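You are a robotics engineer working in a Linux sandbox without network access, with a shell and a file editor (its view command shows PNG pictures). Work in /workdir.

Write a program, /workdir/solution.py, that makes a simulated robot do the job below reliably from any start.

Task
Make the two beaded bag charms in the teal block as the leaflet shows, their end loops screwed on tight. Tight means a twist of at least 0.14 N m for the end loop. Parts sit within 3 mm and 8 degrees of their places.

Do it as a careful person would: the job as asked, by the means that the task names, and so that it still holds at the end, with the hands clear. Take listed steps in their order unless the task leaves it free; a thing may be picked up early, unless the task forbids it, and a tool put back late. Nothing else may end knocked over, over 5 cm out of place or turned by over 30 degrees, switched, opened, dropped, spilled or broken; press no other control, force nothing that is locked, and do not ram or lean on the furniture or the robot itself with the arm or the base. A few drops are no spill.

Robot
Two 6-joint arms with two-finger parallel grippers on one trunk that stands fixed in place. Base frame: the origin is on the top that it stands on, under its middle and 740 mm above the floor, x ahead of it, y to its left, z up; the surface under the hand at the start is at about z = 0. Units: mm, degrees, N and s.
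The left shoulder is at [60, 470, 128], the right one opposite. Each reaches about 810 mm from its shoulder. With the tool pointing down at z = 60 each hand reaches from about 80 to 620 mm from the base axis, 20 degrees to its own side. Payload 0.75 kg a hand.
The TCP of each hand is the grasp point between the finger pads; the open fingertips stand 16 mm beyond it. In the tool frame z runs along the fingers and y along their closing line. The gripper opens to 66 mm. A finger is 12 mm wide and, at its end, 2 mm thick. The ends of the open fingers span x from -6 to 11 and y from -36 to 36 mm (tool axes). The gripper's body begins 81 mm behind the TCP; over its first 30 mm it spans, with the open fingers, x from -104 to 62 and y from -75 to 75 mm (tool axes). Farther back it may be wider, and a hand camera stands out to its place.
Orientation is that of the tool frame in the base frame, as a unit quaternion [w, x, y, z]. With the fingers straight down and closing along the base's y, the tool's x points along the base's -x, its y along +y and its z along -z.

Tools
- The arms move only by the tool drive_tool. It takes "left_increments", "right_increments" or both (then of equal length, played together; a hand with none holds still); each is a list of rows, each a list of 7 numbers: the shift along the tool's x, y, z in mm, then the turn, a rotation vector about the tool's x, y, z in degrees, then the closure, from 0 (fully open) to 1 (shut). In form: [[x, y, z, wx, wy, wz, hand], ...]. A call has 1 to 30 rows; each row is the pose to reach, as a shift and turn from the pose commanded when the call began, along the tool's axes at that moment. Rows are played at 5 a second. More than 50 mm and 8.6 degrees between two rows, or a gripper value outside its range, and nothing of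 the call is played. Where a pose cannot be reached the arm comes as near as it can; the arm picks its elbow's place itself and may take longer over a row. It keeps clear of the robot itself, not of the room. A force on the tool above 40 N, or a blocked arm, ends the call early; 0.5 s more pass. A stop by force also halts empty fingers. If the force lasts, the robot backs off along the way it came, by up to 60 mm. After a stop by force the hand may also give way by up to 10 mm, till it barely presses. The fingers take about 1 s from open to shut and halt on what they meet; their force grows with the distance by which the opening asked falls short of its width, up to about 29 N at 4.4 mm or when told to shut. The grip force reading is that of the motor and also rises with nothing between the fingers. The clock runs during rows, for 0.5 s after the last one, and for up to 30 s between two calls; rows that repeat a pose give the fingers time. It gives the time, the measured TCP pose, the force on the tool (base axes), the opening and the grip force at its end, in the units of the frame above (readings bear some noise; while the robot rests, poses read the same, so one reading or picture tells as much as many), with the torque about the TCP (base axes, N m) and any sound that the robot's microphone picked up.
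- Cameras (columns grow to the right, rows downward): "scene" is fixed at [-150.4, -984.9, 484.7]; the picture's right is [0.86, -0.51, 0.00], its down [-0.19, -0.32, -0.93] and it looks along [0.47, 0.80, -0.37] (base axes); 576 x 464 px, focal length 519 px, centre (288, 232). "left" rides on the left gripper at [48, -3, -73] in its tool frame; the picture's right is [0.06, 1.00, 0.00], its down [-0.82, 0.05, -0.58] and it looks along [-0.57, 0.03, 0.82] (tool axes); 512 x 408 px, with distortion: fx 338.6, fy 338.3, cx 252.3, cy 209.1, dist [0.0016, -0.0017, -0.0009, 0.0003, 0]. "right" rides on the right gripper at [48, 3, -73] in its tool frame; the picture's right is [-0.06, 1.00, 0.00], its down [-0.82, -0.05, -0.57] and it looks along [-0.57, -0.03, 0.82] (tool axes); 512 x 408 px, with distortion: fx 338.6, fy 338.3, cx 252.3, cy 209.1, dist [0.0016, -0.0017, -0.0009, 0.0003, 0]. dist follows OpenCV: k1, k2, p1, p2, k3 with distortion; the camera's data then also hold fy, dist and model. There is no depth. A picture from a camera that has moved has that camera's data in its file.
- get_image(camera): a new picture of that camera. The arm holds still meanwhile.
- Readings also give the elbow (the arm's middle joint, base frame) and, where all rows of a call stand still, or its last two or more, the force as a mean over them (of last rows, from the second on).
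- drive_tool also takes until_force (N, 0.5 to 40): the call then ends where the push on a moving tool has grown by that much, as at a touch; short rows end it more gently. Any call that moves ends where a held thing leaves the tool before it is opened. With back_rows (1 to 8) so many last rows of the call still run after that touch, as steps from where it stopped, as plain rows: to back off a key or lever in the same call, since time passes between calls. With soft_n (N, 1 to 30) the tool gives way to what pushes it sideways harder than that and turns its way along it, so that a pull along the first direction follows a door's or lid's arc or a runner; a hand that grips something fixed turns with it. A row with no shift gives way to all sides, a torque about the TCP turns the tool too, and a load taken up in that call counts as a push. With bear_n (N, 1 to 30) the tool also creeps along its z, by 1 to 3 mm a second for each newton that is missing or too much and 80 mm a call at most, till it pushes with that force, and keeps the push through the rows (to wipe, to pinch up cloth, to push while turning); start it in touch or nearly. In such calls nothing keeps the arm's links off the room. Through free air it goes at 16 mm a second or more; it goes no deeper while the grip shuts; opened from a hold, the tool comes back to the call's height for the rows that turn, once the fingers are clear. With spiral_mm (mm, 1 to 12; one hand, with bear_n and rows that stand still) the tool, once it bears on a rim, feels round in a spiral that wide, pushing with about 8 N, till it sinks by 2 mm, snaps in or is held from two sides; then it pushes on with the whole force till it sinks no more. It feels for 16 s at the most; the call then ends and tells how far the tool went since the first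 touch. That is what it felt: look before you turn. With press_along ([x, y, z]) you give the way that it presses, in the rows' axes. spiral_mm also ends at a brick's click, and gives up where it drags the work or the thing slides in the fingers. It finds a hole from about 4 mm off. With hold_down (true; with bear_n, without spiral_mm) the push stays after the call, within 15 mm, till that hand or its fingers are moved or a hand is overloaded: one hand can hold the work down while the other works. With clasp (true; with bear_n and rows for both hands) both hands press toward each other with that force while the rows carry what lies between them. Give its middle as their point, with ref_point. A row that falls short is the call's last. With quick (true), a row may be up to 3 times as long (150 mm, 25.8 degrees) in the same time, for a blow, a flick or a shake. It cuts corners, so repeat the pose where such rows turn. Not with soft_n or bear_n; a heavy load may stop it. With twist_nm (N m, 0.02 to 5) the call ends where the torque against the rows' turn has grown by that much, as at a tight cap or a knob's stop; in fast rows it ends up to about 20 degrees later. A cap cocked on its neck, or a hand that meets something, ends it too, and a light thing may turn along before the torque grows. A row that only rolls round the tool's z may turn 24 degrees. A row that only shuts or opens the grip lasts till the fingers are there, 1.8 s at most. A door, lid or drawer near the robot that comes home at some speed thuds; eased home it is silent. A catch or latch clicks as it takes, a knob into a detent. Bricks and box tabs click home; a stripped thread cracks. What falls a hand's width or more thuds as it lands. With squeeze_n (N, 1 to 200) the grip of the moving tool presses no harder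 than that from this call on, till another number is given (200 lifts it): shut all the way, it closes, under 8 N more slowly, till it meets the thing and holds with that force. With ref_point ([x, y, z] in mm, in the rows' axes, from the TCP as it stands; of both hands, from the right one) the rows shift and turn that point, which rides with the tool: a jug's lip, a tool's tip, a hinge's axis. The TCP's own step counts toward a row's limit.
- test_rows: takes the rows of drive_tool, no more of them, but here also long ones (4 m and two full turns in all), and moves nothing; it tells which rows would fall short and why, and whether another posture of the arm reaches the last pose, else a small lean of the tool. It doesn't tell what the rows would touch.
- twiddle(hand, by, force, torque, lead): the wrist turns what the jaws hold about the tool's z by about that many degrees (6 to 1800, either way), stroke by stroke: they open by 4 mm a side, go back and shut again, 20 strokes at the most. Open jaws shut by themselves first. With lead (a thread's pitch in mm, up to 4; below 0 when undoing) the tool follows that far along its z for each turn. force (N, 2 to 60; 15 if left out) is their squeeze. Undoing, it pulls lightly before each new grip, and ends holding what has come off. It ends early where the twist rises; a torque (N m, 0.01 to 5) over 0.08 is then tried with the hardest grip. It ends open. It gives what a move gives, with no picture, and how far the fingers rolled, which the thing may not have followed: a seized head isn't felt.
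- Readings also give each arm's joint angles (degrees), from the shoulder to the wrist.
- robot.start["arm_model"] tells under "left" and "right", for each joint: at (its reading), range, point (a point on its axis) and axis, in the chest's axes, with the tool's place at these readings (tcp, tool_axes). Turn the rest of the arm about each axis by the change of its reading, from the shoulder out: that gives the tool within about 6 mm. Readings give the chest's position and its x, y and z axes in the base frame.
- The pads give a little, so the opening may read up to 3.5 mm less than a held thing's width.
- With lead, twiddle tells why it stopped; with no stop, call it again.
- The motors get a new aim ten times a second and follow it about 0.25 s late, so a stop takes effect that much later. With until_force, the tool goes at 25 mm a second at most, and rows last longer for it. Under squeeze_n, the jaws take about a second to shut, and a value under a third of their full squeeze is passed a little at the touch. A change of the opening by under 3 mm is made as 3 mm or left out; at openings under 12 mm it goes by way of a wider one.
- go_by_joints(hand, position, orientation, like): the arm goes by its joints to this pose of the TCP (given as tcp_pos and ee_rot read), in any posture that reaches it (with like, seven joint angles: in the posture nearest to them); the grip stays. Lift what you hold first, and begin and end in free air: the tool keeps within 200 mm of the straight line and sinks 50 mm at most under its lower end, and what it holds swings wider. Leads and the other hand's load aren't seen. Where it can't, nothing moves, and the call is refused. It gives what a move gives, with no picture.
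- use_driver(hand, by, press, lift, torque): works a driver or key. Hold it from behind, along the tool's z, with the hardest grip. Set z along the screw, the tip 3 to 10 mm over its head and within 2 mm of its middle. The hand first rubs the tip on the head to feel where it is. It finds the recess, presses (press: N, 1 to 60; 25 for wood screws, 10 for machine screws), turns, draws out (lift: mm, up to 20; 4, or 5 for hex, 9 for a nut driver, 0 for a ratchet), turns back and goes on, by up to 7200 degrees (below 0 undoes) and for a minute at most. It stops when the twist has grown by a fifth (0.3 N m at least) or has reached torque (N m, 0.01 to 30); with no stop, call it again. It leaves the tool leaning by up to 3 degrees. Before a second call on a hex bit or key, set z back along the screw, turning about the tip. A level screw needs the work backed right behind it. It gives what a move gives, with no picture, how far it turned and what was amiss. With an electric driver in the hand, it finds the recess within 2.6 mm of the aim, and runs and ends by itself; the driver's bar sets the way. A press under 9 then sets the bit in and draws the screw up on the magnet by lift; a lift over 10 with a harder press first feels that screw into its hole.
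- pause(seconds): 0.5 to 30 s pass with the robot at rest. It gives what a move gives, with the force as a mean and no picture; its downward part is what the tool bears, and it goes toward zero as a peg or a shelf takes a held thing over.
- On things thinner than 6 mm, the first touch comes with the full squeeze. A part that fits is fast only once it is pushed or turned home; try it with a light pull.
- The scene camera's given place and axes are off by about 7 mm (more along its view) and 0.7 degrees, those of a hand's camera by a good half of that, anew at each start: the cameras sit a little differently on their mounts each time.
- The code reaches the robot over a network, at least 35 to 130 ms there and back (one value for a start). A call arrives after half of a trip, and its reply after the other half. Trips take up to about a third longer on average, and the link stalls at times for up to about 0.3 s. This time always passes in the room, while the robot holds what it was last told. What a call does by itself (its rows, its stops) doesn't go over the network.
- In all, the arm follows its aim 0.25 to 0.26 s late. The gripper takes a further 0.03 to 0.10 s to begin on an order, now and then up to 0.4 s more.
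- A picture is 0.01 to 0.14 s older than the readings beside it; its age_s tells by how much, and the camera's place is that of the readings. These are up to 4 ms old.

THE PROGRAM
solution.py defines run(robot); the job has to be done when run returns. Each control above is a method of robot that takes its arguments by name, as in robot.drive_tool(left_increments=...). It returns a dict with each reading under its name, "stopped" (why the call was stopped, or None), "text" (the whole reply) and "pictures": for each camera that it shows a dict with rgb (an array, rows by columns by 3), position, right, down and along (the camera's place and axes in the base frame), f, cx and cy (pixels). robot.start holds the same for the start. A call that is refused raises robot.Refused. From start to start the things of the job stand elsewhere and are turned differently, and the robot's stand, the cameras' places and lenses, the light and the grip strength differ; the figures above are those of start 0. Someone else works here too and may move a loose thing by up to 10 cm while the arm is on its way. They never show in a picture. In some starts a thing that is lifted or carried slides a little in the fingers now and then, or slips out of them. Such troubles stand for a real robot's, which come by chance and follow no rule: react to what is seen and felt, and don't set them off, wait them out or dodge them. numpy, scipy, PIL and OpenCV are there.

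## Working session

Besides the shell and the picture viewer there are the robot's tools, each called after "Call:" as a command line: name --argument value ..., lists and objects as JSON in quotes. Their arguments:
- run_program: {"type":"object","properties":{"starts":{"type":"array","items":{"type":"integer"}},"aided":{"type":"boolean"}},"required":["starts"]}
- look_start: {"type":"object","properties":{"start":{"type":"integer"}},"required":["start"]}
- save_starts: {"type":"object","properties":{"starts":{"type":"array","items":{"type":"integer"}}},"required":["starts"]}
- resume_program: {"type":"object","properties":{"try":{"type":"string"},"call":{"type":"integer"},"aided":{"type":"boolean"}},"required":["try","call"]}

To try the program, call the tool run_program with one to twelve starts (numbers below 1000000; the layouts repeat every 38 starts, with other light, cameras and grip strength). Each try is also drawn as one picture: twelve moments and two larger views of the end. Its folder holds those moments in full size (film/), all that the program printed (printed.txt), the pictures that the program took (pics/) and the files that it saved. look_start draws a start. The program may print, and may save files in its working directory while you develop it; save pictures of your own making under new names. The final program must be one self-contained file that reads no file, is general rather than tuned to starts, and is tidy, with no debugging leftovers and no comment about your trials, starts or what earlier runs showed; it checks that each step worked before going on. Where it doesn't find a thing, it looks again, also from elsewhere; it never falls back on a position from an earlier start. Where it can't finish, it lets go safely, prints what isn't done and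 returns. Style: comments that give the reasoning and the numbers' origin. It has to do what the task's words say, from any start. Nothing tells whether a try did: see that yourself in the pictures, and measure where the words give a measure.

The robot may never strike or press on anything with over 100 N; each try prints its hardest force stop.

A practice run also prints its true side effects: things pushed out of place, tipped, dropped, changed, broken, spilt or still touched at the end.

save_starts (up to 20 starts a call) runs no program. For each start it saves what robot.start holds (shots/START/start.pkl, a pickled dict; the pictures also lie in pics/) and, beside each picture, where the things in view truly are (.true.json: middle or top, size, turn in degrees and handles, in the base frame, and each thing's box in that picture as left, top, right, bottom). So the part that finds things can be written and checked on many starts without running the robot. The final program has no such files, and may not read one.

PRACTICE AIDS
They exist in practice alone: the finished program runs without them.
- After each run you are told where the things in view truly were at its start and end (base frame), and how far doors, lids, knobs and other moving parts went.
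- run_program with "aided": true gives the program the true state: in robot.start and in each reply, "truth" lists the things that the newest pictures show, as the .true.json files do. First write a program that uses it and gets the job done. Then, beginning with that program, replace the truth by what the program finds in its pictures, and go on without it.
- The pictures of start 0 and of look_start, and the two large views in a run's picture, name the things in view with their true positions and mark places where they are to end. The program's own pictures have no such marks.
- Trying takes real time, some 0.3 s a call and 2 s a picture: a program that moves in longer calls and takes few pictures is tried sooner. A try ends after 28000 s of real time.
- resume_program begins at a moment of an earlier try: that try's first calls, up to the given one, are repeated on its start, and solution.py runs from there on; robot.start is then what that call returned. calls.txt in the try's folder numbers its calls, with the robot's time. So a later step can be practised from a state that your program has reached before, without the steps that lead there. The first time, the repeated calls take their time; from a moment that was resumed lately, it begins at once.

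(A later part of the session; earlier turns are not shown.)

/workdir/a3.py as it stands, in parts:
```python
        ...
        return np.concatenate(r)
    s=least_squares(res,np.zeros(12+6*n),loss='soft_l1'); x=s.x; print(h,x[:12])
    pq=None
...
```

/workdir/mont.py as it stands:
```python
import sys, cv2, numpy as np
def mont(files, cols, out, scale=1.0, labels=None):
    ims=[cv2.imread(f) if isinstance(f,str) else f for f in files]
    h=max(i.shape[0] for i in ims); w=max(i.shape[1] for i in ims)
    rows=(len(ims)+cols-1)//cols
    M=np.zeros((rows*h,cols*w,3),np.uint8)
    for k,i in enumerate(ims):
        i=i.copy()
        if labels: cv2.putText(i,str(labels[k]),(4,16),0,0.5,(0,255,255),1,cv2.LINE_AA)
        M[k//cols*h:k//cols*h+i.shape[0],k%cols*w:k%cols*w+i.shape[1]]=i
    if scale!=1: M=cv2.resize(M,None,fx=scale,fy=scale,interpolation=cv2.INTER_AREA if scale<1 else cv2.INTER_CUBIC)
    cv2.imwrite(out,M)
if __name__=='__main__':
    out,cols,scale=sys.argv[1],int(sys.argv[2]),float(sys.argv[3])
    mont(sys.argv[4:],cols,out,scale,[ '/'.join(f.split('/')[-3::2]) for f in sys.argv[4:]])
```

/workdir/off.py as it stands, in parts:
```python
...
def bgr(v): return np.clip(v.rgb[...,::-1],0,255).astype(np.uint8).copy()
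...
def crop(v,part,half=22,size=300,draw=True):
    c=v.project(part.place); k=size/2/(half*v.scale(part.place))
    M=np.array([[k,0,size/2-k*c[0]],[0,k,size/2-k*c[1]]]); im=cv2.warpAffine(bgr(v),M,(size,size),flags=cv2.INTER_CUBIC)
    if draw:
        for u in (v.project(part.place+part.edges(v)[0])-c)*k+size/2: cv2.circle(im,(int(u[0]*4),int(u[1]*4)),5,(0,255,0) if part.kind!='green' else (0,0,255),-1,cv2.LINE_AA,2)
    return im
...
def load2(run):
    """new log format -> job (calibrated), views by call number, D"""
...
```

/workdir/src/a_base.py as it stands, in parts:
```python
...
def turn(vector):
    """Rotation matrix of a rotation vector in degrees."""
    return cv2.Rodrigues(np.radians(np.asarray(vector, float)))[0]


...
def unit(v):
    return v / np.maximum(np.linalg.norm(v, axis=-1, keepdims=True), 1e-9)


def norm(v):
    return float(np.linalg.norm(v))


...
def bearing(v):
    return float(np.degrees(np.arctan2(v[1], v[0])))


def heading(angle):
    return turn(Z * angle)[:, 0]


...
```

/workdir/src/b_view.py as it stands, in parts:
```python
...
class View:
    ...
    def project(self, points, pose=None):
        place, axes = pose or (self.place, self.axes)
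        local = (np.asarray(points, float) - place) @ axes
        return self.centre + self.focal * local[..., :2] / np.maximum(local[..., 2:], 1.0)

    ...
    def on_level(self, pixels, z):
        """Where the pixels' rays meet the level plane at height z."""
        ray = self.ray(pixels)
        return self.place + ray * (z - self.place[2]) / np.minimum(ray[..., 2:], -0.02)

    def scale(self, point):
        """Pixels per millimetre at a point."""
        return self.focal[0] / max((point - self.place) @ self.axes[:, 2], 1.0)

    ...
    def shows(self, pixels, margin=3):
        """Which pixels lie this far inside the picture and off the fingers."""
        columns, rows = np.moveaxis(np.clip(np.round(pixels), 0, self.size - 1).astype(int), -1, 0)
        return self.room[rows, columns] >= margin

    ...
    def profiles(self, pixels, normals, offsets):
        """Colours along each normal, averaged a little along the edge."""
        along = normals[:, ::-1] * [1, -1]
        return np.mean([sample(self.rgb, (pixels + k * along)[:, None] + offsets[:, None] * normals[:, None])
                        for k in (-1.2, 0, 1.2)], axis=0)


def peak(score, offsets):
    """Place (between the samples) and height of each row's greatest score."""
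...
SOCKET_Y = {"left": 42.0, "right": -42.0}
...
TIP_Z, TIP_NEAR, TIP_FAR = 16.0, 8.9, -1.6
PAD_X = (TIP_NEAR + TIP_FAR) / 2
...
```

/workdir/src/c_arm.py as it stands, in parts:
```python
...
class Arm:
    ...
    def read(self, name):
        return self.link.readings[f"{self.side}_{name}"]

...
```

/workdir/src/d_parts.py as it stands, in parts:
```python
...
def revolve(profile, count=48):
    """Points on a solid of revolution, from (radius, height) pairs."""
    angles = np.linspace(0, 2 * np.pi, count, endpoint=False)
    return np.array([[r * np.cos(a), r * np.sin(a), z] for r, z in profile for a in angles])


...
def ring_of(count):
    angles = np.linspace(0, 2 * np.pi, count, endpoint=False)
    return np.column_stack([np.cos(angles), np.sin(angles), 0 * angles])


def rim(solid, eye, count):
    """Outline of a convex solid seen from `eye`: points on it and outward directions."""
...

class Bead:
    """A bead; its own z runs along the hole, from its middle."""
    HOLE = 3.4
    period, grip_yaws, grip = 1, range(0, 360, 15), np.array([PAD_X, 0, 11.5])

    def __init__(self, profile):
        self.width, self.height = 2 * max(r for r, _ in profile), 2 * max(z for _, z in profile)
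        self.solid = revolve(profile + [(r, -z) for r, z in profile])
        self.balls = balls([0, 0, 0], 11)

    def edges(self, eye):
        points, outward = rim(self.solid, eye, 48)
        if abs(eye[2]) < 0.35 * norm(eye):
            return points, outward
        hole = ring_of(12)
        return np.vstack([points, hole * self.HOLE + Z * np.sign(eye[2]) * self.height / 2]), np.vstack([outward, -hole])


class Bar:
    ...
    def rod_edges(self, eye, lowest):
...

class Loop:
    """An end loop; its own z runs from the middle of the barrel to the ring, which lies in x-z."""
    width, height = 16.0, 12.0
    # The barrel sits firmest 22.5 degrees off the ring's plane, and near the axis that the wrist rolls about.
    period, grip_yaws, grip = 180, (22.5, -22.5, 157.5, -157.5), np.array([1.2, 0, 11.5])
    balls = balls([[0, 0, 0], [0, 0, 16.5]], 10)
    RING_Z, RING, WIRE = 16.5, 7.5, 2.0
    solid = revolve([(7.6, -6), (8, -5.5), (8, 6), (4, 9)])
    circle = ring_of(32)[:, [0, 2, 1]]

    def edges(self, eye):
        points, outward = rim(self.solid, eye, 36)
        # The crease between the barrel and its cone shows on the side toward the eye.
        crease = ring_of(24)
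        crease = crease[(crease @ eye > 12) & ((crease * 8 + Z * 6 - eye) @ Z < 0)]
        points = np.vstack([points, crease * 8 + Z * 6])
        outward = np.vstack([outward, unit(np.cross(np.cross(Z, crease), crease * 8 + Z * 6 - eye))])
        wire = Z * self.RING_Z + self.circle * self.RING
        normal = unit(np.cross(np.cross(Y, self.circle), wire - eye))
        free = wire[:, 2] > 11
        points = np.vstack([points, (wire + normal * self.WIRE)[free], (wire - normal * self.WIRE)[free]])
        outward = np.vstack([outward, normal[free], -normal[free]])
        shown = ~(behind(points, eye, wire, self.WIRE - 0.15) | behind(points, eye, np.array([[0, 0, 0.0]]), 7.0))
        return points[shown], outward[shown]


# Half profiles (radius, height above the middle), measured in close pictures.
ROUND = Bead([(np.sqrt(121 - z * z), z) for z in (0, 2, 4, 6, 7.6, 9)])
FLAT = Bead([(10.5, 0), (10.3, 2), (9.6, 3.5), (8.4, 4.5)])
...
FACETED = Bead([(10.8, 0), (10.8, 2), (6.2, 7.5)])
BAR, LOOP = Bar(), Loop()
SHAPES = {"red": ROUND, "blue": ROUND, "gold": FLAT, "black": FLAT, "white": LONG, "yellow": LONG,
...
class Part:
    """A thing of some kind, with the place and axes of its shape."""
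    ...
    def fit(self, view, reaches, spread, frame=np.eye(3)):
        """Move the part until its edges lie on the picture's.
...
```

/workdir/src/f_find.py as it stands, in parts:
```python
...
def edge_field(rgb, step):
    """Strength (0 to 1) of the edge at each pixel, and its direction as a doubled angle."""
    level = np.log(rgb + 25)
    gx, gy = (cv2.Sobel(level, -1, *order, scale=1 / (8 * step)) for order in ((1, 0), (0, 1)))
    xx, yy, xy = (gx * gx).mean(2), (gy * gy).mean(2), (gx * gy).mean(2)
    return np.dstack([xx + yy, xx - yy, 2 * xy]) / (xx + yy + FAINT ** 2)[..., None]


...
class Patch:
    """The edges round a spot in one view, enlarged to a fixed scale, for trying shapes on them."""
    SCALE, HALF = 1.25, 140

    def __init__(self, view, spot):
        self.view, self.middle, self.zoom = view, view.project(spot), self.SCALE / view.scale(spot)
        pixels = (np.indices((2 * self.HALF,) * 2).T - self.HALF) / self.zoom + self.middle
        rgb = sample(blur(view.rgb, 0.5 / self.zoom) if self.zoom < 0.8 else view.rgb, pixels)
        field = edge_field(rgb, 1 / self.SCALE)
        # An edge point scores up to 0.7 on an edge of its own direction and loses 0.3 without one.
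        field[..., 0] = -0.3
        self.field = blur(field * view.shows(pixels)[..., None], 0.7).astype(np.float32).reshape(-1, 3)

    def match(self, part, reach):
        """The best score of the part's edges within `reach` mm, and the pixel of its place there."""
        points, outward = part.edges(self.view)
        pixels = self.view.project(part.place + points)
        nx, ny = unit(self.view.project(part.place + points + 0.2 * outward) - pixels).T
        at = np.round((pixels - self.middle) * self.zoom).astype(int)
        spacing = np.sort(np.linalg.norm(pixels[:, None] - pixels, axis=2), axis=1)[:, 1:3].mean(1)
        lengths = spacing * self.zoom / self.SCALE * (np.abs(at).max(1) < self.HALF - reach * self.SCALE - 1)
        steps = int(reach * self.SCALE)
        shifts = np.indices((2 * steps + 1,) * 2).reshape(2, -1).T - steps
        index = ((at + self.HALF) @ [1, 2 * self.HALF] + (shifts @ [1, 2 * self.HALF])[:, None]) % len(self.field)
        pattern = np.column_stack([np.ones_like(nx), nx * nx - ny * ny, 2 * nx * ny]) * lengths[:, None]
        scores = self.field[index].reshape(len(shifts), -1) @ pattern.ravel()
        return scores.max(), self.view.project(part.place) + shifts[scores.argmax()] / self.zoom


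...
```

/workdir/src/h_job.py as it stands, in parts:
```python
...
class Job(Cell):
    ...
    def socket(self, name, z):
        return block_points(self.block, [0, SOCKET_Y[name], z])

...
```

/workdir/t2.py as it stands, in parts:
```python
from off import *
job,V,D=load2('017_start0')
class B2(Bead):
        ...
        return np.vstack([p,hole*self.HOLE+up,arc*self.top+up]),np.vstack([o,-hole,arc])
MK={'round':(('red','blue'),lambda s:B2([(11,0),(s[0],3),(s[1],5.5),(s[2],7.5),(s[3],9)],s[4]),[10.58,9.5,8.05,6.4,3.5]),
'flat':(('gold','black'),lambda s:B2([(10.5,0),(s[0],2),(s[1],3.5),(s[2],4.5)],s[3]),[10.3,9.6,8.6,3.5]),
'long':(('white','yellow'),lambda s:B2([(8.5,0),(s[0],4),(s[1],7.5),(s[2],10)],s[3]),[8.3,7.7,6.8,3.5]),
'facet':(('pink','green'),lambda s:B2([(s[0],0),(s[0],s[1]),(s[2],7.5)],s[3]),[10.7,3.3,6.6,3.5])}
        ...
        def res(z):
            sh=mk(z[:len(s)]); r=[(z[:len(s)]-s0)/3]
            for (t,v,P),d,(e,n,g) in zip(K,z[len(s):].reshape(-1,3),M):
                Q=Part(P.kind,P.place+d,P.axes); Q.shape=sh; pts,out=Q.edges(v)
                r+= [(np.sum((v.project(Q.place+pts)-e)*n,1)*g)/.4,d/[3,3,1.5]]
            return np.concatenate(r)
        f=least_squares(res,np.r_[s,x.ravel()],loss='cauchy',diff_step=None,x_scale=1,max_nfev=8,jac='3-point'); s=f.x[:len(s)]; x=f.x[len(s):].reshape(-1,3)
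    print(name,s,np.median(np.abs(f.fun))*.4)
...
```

View /workdir/tmp/k.png

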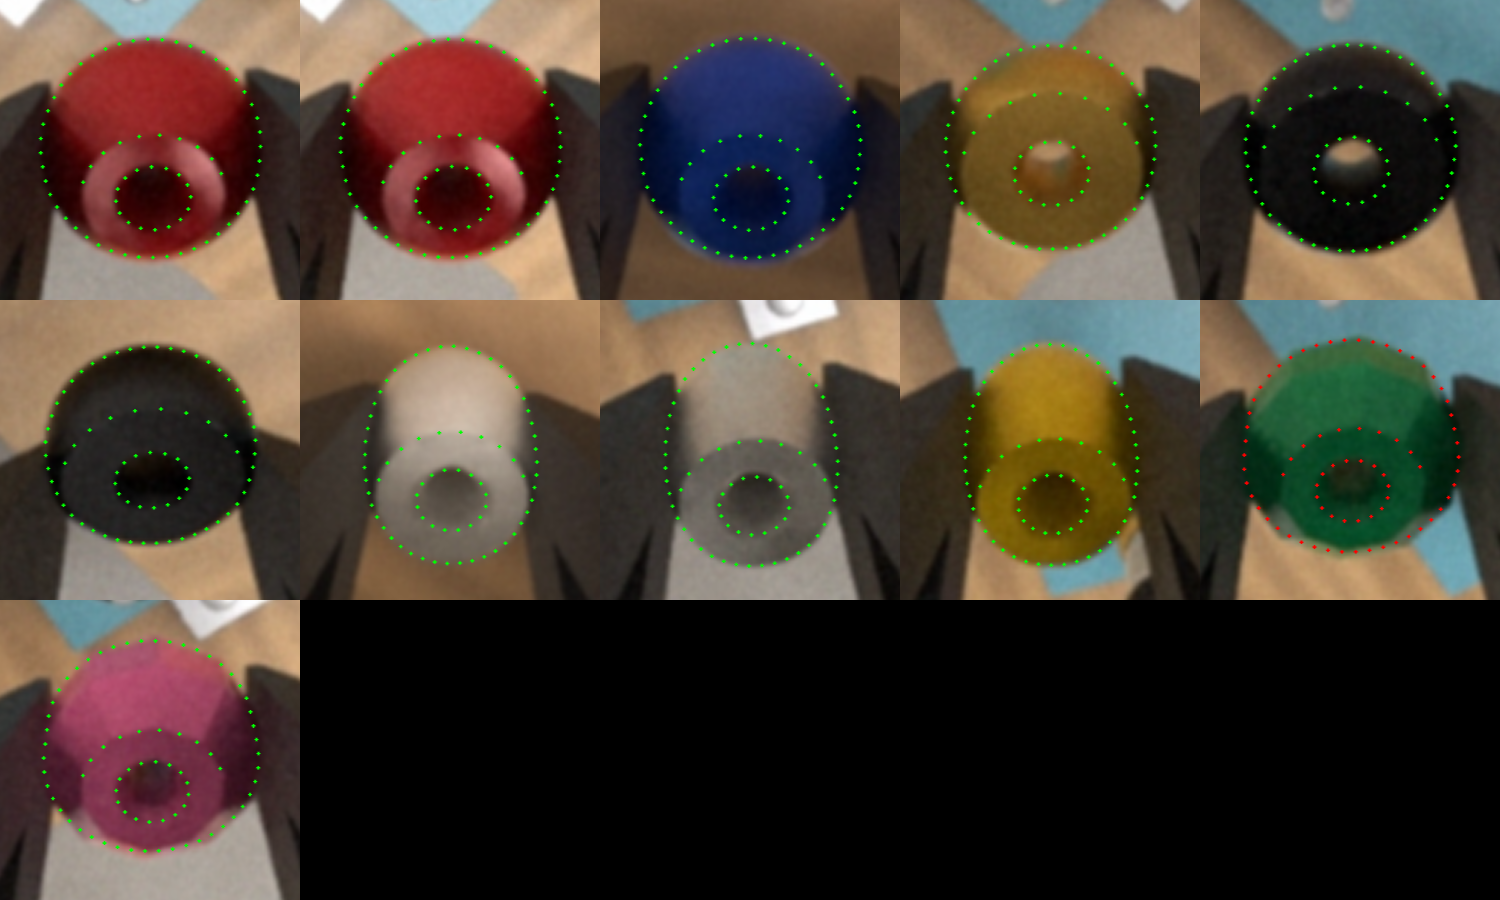

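```bash
cd /workdir && python3 - <<'E'
s=open('t2.py').read()
s=s.replace("B2([(11,0),(s[0],3),(s[1],5.5),(s[2],7.5),(s[3],9)],s[4]),[10.58,9.5,8.05,6.4,3.5]","B2([(s[5],0),(s[0],3),(s[1],5.5),(s[2],7.5),(s[3],9)],s[4]),[10.4,9.3,7.9,6.6,3.5,10.8]")
s=s.replace("B2([(10.5,0),(s[0],2),(s[1],3.5),(s[2],4.5)],s[3]),[10.3,9.6,8.6,3.5]","B2([(s[4],0),(s[0],2),(s[1],3.5),(s[2],4.5)],s[3]),[10.,9.4,8.5,3.5,10.2]")
s=s.replace("B2([(8.5,0),(s[0],4),(s[1],7.5),(s[2],10)],s[3]),[8.3,7.7,6.8,3.5]","B2([(s[4],0),(s[0],4),(s[1],7.5),(s[2],10)],s[3]),[8.2,7.7,6.8,3.4,8.4]")
s=s.replace("d/[3,3,1.5]]","d/[3,3,{'hover':.1,'gripped':.2,'held':3}[t]]]").replace("loss='cauchy'","loss='soft_l1'")
open('t2.py','w').write(s)
E
python3 t2.py | grep -v -e hover -e gripped; cat > t3.py <<'E'
from off import *
K=[]
for run in ('017_start0','017_start2'):
    job,V,D=load2(run); K+=[(t,V[c],Part(k,p,A)) for t,c,k,p,A in D['kept'] if k=='bar' and t in('held','hover','gripped')]
class B2(Bar):
    def __init__(s,z): s.h,s.top,s.tw,s.w=z     # wall top, face top (from bottom), face half width, half width
    def edges(s,eye):
        P=[];O=[]
        def seg(a,b,out):
            d=b-a; n=unit(np.cross(d,a-eye)); n=n*np.sign(n@out)
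            for t in np.linspace(.12,.88,6): P.append(a+t*d); O.append(n)
        for n in (X,Y,-X,-Y):
            t=np.cross(Z,n); front=eye@n>s.w+15
            if front:
                seg(n*s.w-t*s.w-Z*9,n*s.w+t*s.w-Z*9,n-Z); seg(n*s.w-t*s.w+Z*(s.h-9),n*s.w+t*s.w+Z*(s.h-9),n+Z)
                for k in(1,-1): seg(n*s.w+k*t*s.w-Z*9,n*s.w+k*t*s.w+Z*(s.h-9),n+k*t)
            seg(n*s.tw-t*s.tw+Z*(s.top-9),n*s.tw+t*s.tw+Z*(s.top-9),n+Z)
        r,o=s.rod_edges(eye,13); return np.vstack([P,r]),np.vstack([O,o])
s0=np.array([18,19,9.3,10.]); s=s0.copy(); x=np.zeros((len(K),6)); mk=B2
def mp(P,d,sh):
    Q=Part(P.kind,P.place+d[:3],turn(d[3:])@P.axes); Q.shape=sh; return Q
for it,reach in enumerate((3,2,1.5,1.5,1.5)):
    sh=mk(s); M=[]
    for (t,v,P),d in zip(K,x):
        Q=mp(P,d,sh); pts,out=Q.edges(v); px=v.project(Q.place+pts); n=unit(v.project(Q.place+pts+.2*out)-px)
        off=np.arange(-reach-1.5,reach+1.6,.5); col=v.profiles(px,n,off); st=np.linalg.norm(col[:,4:]-col[:,:-4],axis=2)/(col[:,2:-2].mean(2)+40)
        shf,strength=peak(st*np.exp(-.25*(off[2:-2]/reach)**2),off[2:-2]); good=v.shows(px,2)&(strength>.06); M.append((px+shf[:,None]*n,n,good))
    # alternate
    def one(i,sh,d):
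        t,v,P=K[i]; e,n,g=M[i]; Q=mp(P,d,sh); pts,out=Q.edges(v)
        return np.r_[(np.sum((v.project(Q.place+pts)-e)*n,1)*g)/.4,d/([3,3,{'hover':.1,'gripped':.2,'held':3}[t]]+([.1,.1,3] if t=='hover' else [1,1,1]))]
    from scipy.sparse import lil_matrix
    lens=[len(one(i,sh,x[i])) for i in range(len(K))]; S=lil_matrix((sum(lens),4+6*len(K))); o=0
    for i,l in enumerate(lens): S[o:o+l,:4]=1; S[o:o+l,4+6*i:10+6*i]=1; o+=l
    f=least_squares(lambda z:np.concatenate([one(i,mk(z[:4]),z[4+6*i:10+6*i]) for i in range(len(K))]),np.r_[s,x.ravel()],loss='soft_l1',jac_sparsity=S,max_nfev=12); s=f.x[:4]; x=f.x[4:].reshape(-1,6)
    print(s,np.median(np.abs(f.fun))*.4)
ims=[crop(v,mp(P,d,mk(s)),20,375) for (t,v,P),d in zip(K,x)]
mont(ims[0:4]+ims[-13:-9]+ims[-4:],4,'tmp/k.png')
E
python3 t3.py
```

```text
round [10.36  9.08  7.63  6.57  3.41 10.66] 0.17299242763399977
   held 203 red [ 0.79 -0.86  2.17] [4.   0.11 9.62]
   held 210 red [ 0.85 -0.91  2.33] [3.99 0.11 9.63]
   held 331 blue [-0.88 -0.18  1.7 ] [ 2.36 -0.1  12.05]
   held 349 blue [-0.58 -0.9   1.84] [ 2.11  0.11 10.56]
flat [9.71 9.25 8.39 3.41 9.94] 0.17677738353579608
   held 251 gold [-1.2  -1.27  3.09] [ 3.83  0.17 10.12]
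   held 274 black [-1.24 -1.28  3.3 ] [ 4.08  0.05 12.56]
   held 374 black [ 1.61 -1.11  2.26] [ 9.34  0.2  11.86]
   held 389 black [ 0.05 -1.93  3.29] [ 3.7   0.14 10.31]
   held 398 black [ 0.03 -2.    3.45] [ 3.6   0.15 10.45]
   held 420 gold [-0.9  -1.58  3.26] [ 3.86  0.16 10.92]
long [8.34 7.83 6.95 3.19 8.49] 0.11728301536236632
   held 295 white [ 0.69  0.4  -1.85] [ 3.52 -0.11 13.28]
   held 311 white [ 0.3   0.89 -1.79] [ 3.22 -0.15  9.3 ]
   held 460 yellow [ 0.25  0.92 -1.84] [ 1.18  0.04 12.33]
facet [10.55  1.9   6.6   3.31] 0.2175425725907295
   held 230 green [-0.58 -1.1   2.22] [4.85 0.03 9.68]
   held 439 pink [-0.51 -0.88  1.68] [4.74 0.01 7.33]Traceback (most recent call last):
  File "/workdir/t3.py", line 35, in <module>
    f=least_squares(lambda z:np.concatenate([one(i,mk(z[:4]),z[4+6*i:10+6*i]) for i in range(len(K))]),np.r_[s,x.ravel()],loss='soft_l1',jac_sparsity=S,max_nfev=12); s=f.x[:4]; x=f.x[4:].reshape(-1,6)
    return func(*args, **kwargs)
    result = trf(vector_fun.fun, vector_fun.jac, x0, f0, J0, lb, ub, ftol, xtol,
                 gtol, max_nfev, x_scale, loss_function, tr_solver,
                 tr_options.copy(), verbose, callback=callback_wrapped)
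    return trf_no_bounds(
        fun, jac, x0, f0, J0, ftol, xtol, gtol, max_nfev, x_scale,
        loss_function, tr_solver, tr_options, verbose, callback=callback)
    f_new = fun(x_new)
    self._update_fun()
    ~~~~~~~~~~~~~~~~^^
    self.f = self.fun_wrapped(xp_copy(self.x))
             ~~~~~~~~~~~~~~~~^^^^^^^^^^^^^^^^^
    return np.atleast_1d(self.fun(x))
                         ~~~~~~~~^^^
    return self.f(x, *self.args, **self.kwargs)
           ~~~~~~^^^^^^^^^^^^^^^^^^^^^^^^^^^^^^
  File "/workdir/t3.py", line 35, in <lambda>
    f=least_squares(lambda z:np.concatenate([one(i,mk(z[:4]),z[4+6*i:10+6*i]) for i in range(len(K))]),np.r_[s,x.ravel()],loss='soft_l1',jac_sparsity=S,max_nfev=12); s=f.x[:4]; x=f.x[4:].reshape(-1,6)
                                             ~~~^^^^^^^^^^^^^^^^^^^^^^^^^^^^^
  File "/workdir/t3.py", line 31, in one
    return np.r_[(np.sum((v.project(Q.place+pts)-e)*n,1)*g)/.4,d/([3,3,{'hover':.1,'gripped':.2,'held':3}[t]]+([.1,.1,3] if t=='hover' else [1,1,1]))]
                          ~~~~~~~~~~~~~~~~~~~~~~^~
ValueError: operands could not be broadcast together with shapes (82,2) (81,2) 
```

View /workdir/tmp/k.png

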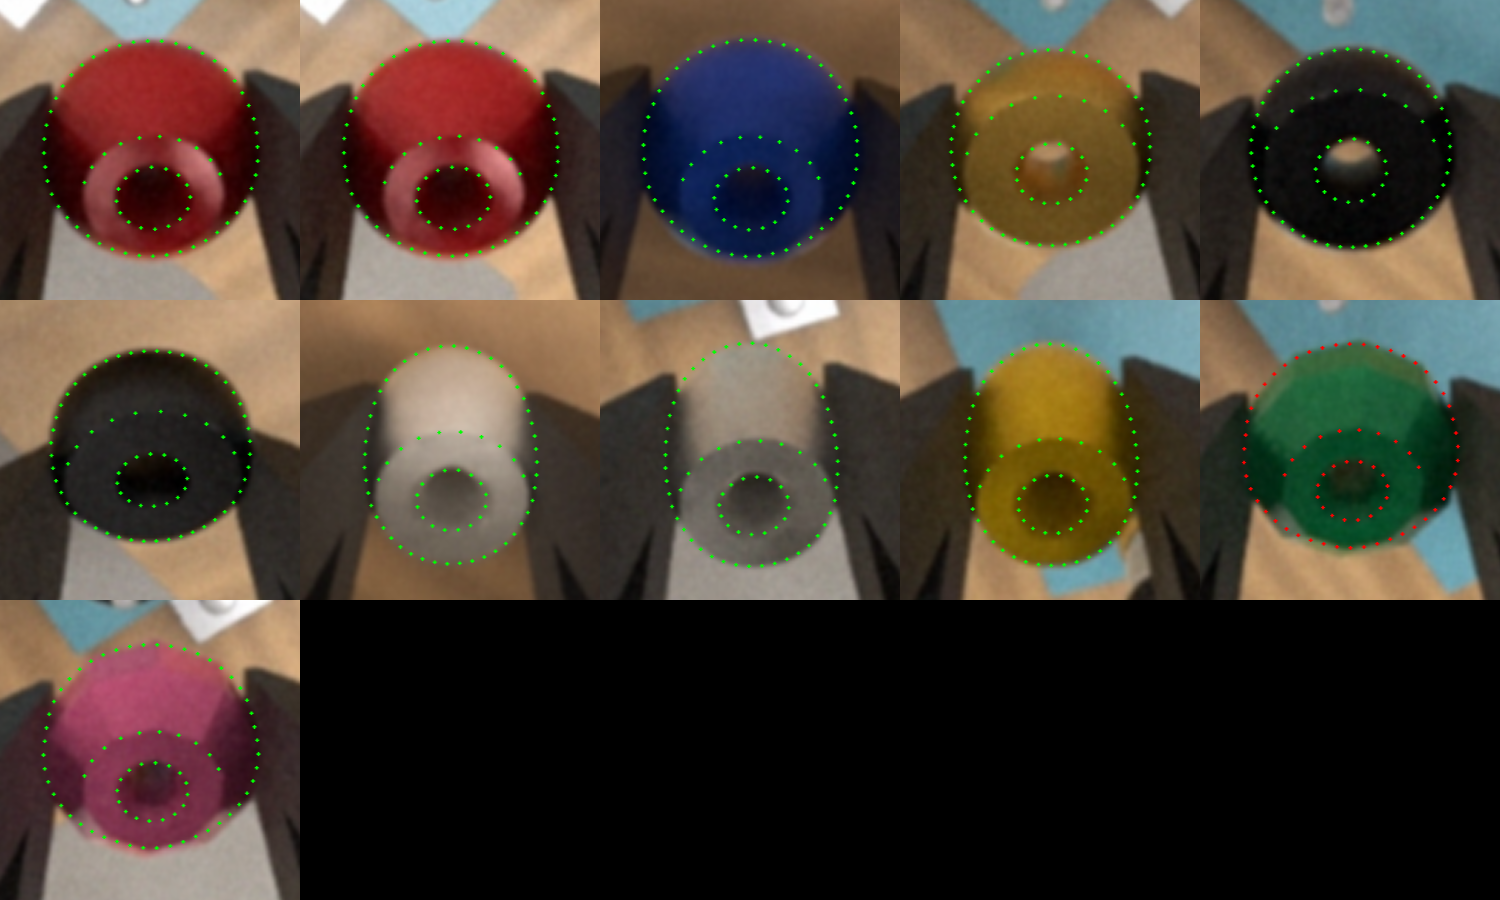

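```bash
cd /workdir && sed -i 's/r,o=s.rod_edges(eye,13); return np.vstack(\[P,r\]),np.vstack(\[O,o\])/r,o=s.rod_edges(eye,13); return np.vstack([P,r[:24]]),np.vstack([O,o[:24]])/' t3.py && python3 t3.py
```

```text
[18.72 18.44  9.77 10.23] 0.15680804157291617
[18.91 18.39  9.91 10.25] 0.14243012704301108
[18.91 18.39  9.96 10.25] 0.12341048668982668
[18.91 18.4   9.97 10.25] 0.12278953016550057
[18.9  18.4   9.98 10.25] 0.11945031021238989
```

View /workdir/tmp/k.png

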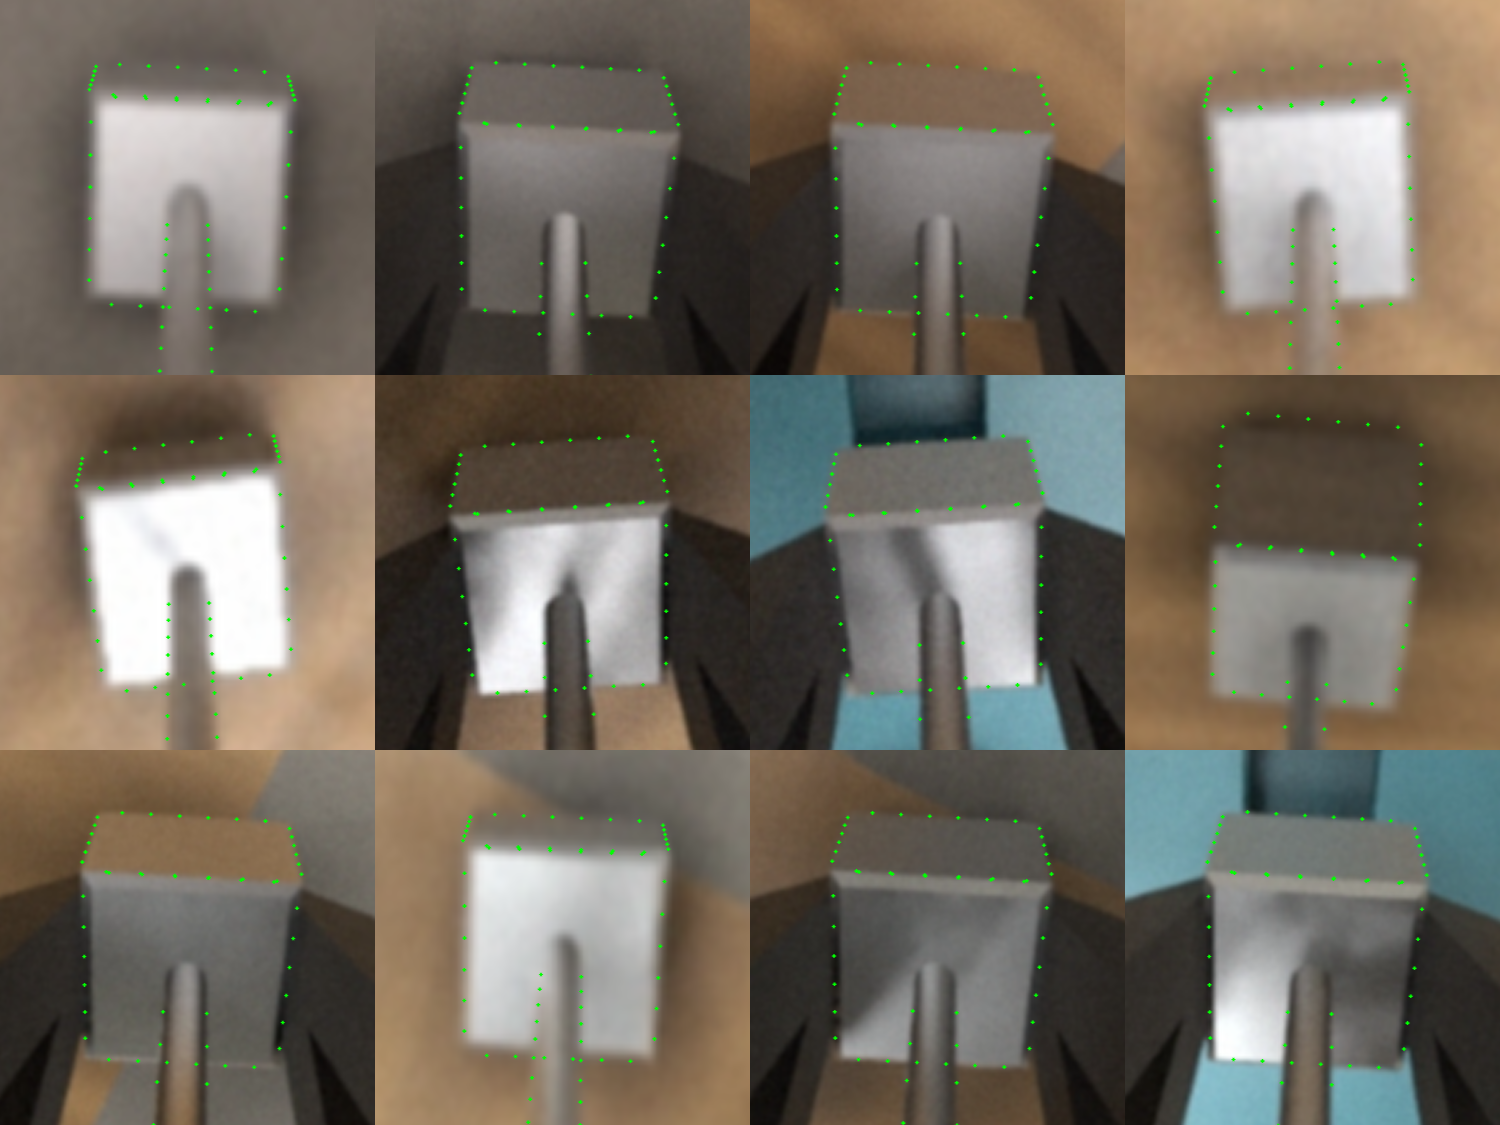

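```bash
cd /workdir && sed -i 's/s0=np.array(\[18,19,9.3,10.\])/s0=np.array([18.9,20,9.1,10.])/; s/enumerate((3,2,1.5,1.5,1.5))/enumerate((1.2,1.2,1,1,1))/' t3.py && python3 t3.py
```

```text
[17.92 19.27  9.3  10.13] 0.08637918732118868
[17.64 19.1   9.36 10.18] 0.10303979060960296
[17.54 19.03  9.39 10.21] 0.0934825457376828
[17.47 18.97  9.41 10.22] 0.09286212026838621
[17.42 18.92  9.42 10.22] 0.09076801824551839
```

View /workdir/tmp/k.png

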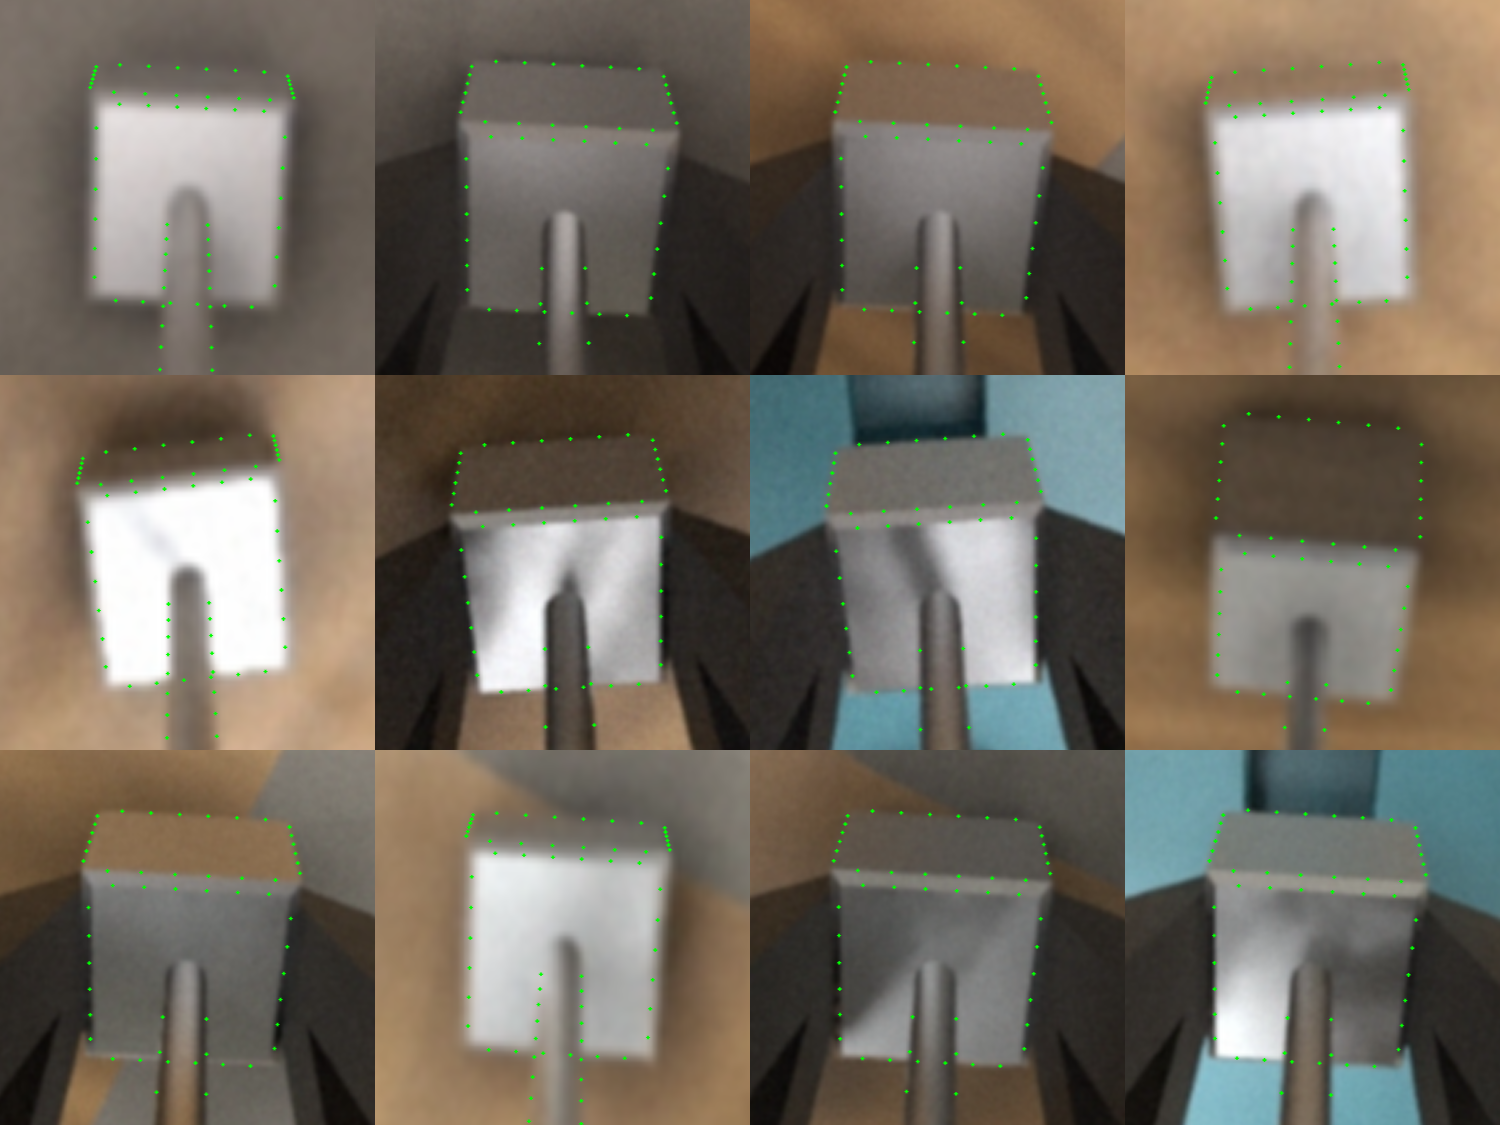

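```bash
cd /workdir && python3 - <<'E'
s=open('src/d_parts.py').read()
a=s.index('class Bead:'); b=s.index('class Loop:')
s=s[:a]+'''def near_arc(eye, count):
    """Level directions within 70 degrees of the way to the eye."""
    return np.array([heading(bearing(eye) + angle) for angle in np.linspace(-70, 70, count)])


class Bead:
    """A bead; its own z runs along the hole, from its middle."""
    HOLE = 3.4                  # the radius at its countersunk mouth
    period, grip_yaws, grip = 1, range(0, 360, 15), np.array([PAD_X, 0, 11.5])
    balls = balls([0, 0, 0], 11)

    def __init__(self, profile):
        self.width, self.height, self.face = 2 * profile[0][0], 2 * profile[-1][1], profile[-1][0]
        self.solid = revolve(profile + [(r, -z) for r, z in profile])

    def edges(self, eye):
        points, outward = rim(self.solid, eye, 48)
        if abs(eye[2]) < 0.35 * norm(eye):
            return points, outward
        hole, arc, face = ring_of(12), near_arc(eye, 7), Z * np.sign(eye[2]) * self.height / 2
        return np.vstack([points, face + hole * self.HOLE, face + arc * self.face]), np.vstack([outward, -hole, arc])


class Bar:
    """A charm bar; its own z runs up the rod, from the middle of the foot, a cube with chamfers."""
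    width, height = 20.0, 20.0
    ROD, TIP = 2.0, 89.0
    # The fingers take the top 7 mm of the foot, so that they stay above the block when it is seated.
    period, grip_yaws, grip = 90, range(0, 360, 90), np.array([PAD_X, 0, TIP_Z + 3])
    balls = np.vstack([balls([0, 0, 0], 14), balls(np.linspace(Z * 16, Z * 87, 10), 3)])
    solid = np.array(list(itertools.product((-10, 10), repeat=3)), float)
    end = revolve([(ROD, TIP - 6), (ROD, TIP - 0.8), (ROD - 0.7, TIP)], 24)

    def rod_edges(self, eye, heights):
        side = unit(np.cross(Z, eye))
        outward = np.repeat([side, -side], len(heights), axis=0)
        end, end_outward = rim(self.end, eye, 20)
        top = end[:, 2] > self.TIP - 2
        return (np.vstack([outward * self.ROD + np.tile(heights, 2)[:, None] * Z, end[top]]),
                np.vstack([outward, end_outward[top]]))

    def edges(self, eye):
        lines = []                                      # each from a point to a point, and its outward side
        for face in (X, Y, -X, -Y):
            across = np.cross(Z, face)
            if eye[2] > 10:
                lines.append((9.3 * (face - across) + 10 * Z, 9.3 * (face + across) + 10 * Z, face + Z))
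            if eye @ face > 20:
                corners = [10.1 * (face + side * across) + 8.9 * up * Z for side, up in ((-1, -1), (1, -1), (1, 1), (-1, 1))]
                lines += zip(corners, np.roll(corners, -1, axis=0), face + np.array([-Z, across, Z, -across]))
        points, outward = self.rod_edges(eye, np.arange(14, self.TIP - 2, 6.0))
        for a, b, side in lines:
            normal = unit(np.cross(b - a, a - eye))
            points = np.vstack([points, np.linspace(a, b, 8)[1:-1]])
            outward = np.vstack([outward, np.tile(normal * np.sign(normal @ side), (6, 1))])
        return points, outward


class Rod(Bar):
    """The end of a standing bar, above any beads: a dull thread 10 mm long, whose flat top may glare."""

    def edges(self, eye):
        points, outward = self.rod_edges(eye, np.arange(self.TIP - 16, self.TIP - 2, 1.5))
        top, arc = ring_of(10), near_arc(eye, 4)
        return (np.vstack([points, top * (self.ROD - 0.8) + Z * self.TIP, arc * self.ROD + Z * (self.TIP - 10)]),
                np.vstack([outward, top, arc]))


'''+s[b:]
a=s.index('ROUND = Bead'); b=s.index('BAR, LOOP = ')
s=s[:a]+'''ROUND = Bead([(10.8, 0), (10.45, 3), (9.2, 5.5), (7.75, 7.5), (6.65, 9)])
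FLAT = Bead([(10.15, 0), (9.9, 2), (9.4, 3.5), (8.5, 4.5)])
LONG = Bead([(8.5, 0), (8.35, 4), (7.8, 7.5), (6.95, 10)])
FACETED = Bead([(10.6, 0), (10.6, 2.7), (6.7, 7.5)])
'''+s[b:]
open('src/d_parts.py','w').write(s)
s=open('src/f_find.py').read()
s=s.replace('''    SCALE, HALF = 1.25, 140

    def __init__(self, view, spot):
        self.view, self.middle, self.zoom = view, view.project(spot), self.SCALE / view.scale(spot)
''','''    HALF = 140

    def __init__(self, view, spot, scale=1.25):
        self.view, self.middle, self.scale, self.zoom = view, view.project(spot), scale, scale / view.scale(spot)
''').replace("edge_field(rgb, 1 / self.SCALE)","edge_field(rgb, 0.8)").replace("self.SCALE","self.scale")
open('src/f_find.py','w').write(s)
E
cat > t4.py <<'E'
from off import *
job,V,D=load2('017_start0'); ims=[]
for t,c,k,p,A in D['kept']:
    if t=='rod':
        v=V[c]; name=min(SOCKET_Y,key=lambda n:norm(job.socket(n,24)-p)); rod=Part('rod',job.socket(name,24),np.eye(3)); tip=rod.place+Z*89
        out=[]
        for sc in (3,4,5):
            s,px=Patch(v,tip,sc).match(rod,3.5); q=v.on_level(px-v.project(rod.place)+v.project(tip),113); out+=[round(s,1),v.tool[1].T@(q-tip)]
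        rod.place=q-Z*89; m=rod.fit(v,(1.5,1.5),(.4,.4,.05,.05,.05,.05))
        print(c,*out,v.tool[1].T@(rod.place+Z*89-tip),round(m,2))
        size,half=300,10;p=rod.place
        cc=v.project(p+Z*84); k=size/2/(half*v.scale(p+Z*86)); M=np.array([[k,0,size/2-k*cc[0]],[0,k,size/2-k*cc[1]]]); im=cv2.warpAffine(bgr(v),M,(size,size),flags=cv2.INTER_CUBIC)
        for u in (v.project(rod.place+rod.edges(v)[0])-cc)*k+size/2: cv2.circle(im,(int(u[0]*4),int(u[1]*4)),5,(0,255,0),-1,cv2.LINE_AA,2)
        ims.append(im)
mont(ims,4,'tmp/k.png')
E
python3 t4.py
```

```text
203 11.7 [ 0.36 -0.31  0.  ] 11.6 [ 0.29 -0.48 -0.  ] 12.1 [ 0.23 -0.39 -0.  ] [ 0.51 -0.39  0.  ] 0.84
210 11.7 [ 0.04 -0.67  0.  ] 12.5 [ 0.03 -0.5   0.  ] 12.4 [ 0.04 -0.6   0.  ] [ 0.25 -0.53  0.  ] 0.88
230 8.3 [ 0.36 -0.31 -0.  ] 7.3 [ 0.53 -0.22 -0.  ] 6.2 [ 0.42 -0.17 -0.  ] [ 0.6  -0.04  0.  ] 0.88
251 10.0 [-0.68 -0.03 -0.  ] 9.6 [-0.75 -0.28 -0.  ] 8.9 [-0.6  -0.23 -0.  ] [-0.61 -0.2  -0.  ] 0.91
274 6.7 [0.34 0.02 0.  ] 6.6 [-0.02  0.25  0.  ] 6.1 [-0.01  0.2   0.  ] [0.04 0.27 0.  ] 0.91
311 9.0 [ 0.02 -0.33 -0.  ] 8.5 [ 0.29 -0.48 -0.  ] 8.4 [ 0.23 -0.39 -0.  ] [ 0.21 -0.31  0.  ] 0.81
349 9.3 [0.32 0.35 0.  ] 9.5 [0.24 0.26 0.  ] 8.2 [0.19 0.21 0.  ] [0.25 0.27 0.  ] 0.98
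389 3.1 [-3.51  0.48  0.01] 3.7 [-3.68  0.3   0.02] 3.6 [ 0.41  0.02 -0.  ] [ 0.15  0.03 -0.  ] 0.88
398 2.2 [-3.08 -0.81  0.01] 2.5 [-3.64 -0.41  0.01] 3.2 [ 0.22 -0.19  0.  ] [ 0.05 -0.14  0.  ] 0.81
420 9.5 [ 0.32  0.35 -0.  ] 9.4 [ 0.24  0.26 -0.  ] 8.5 [ 0.39  0.22 -0.  ] [ 0.49  0.27 -0.  ] 0.98
439 11.4 [-0.  0. -0.] 11.4 [-0.  0. -0.] 11.1 [-0.  0. -0.] [ 0.19  0.02 -0.  ] 0.88
460 8.4 [ 0.34  0.01 -0.  ] 8.5 [ 0.26  0.01 -0.  ] 8.1 [ 0.21  0.01 -0.  ] [0.44 0.05 0.  ] 0.93
```

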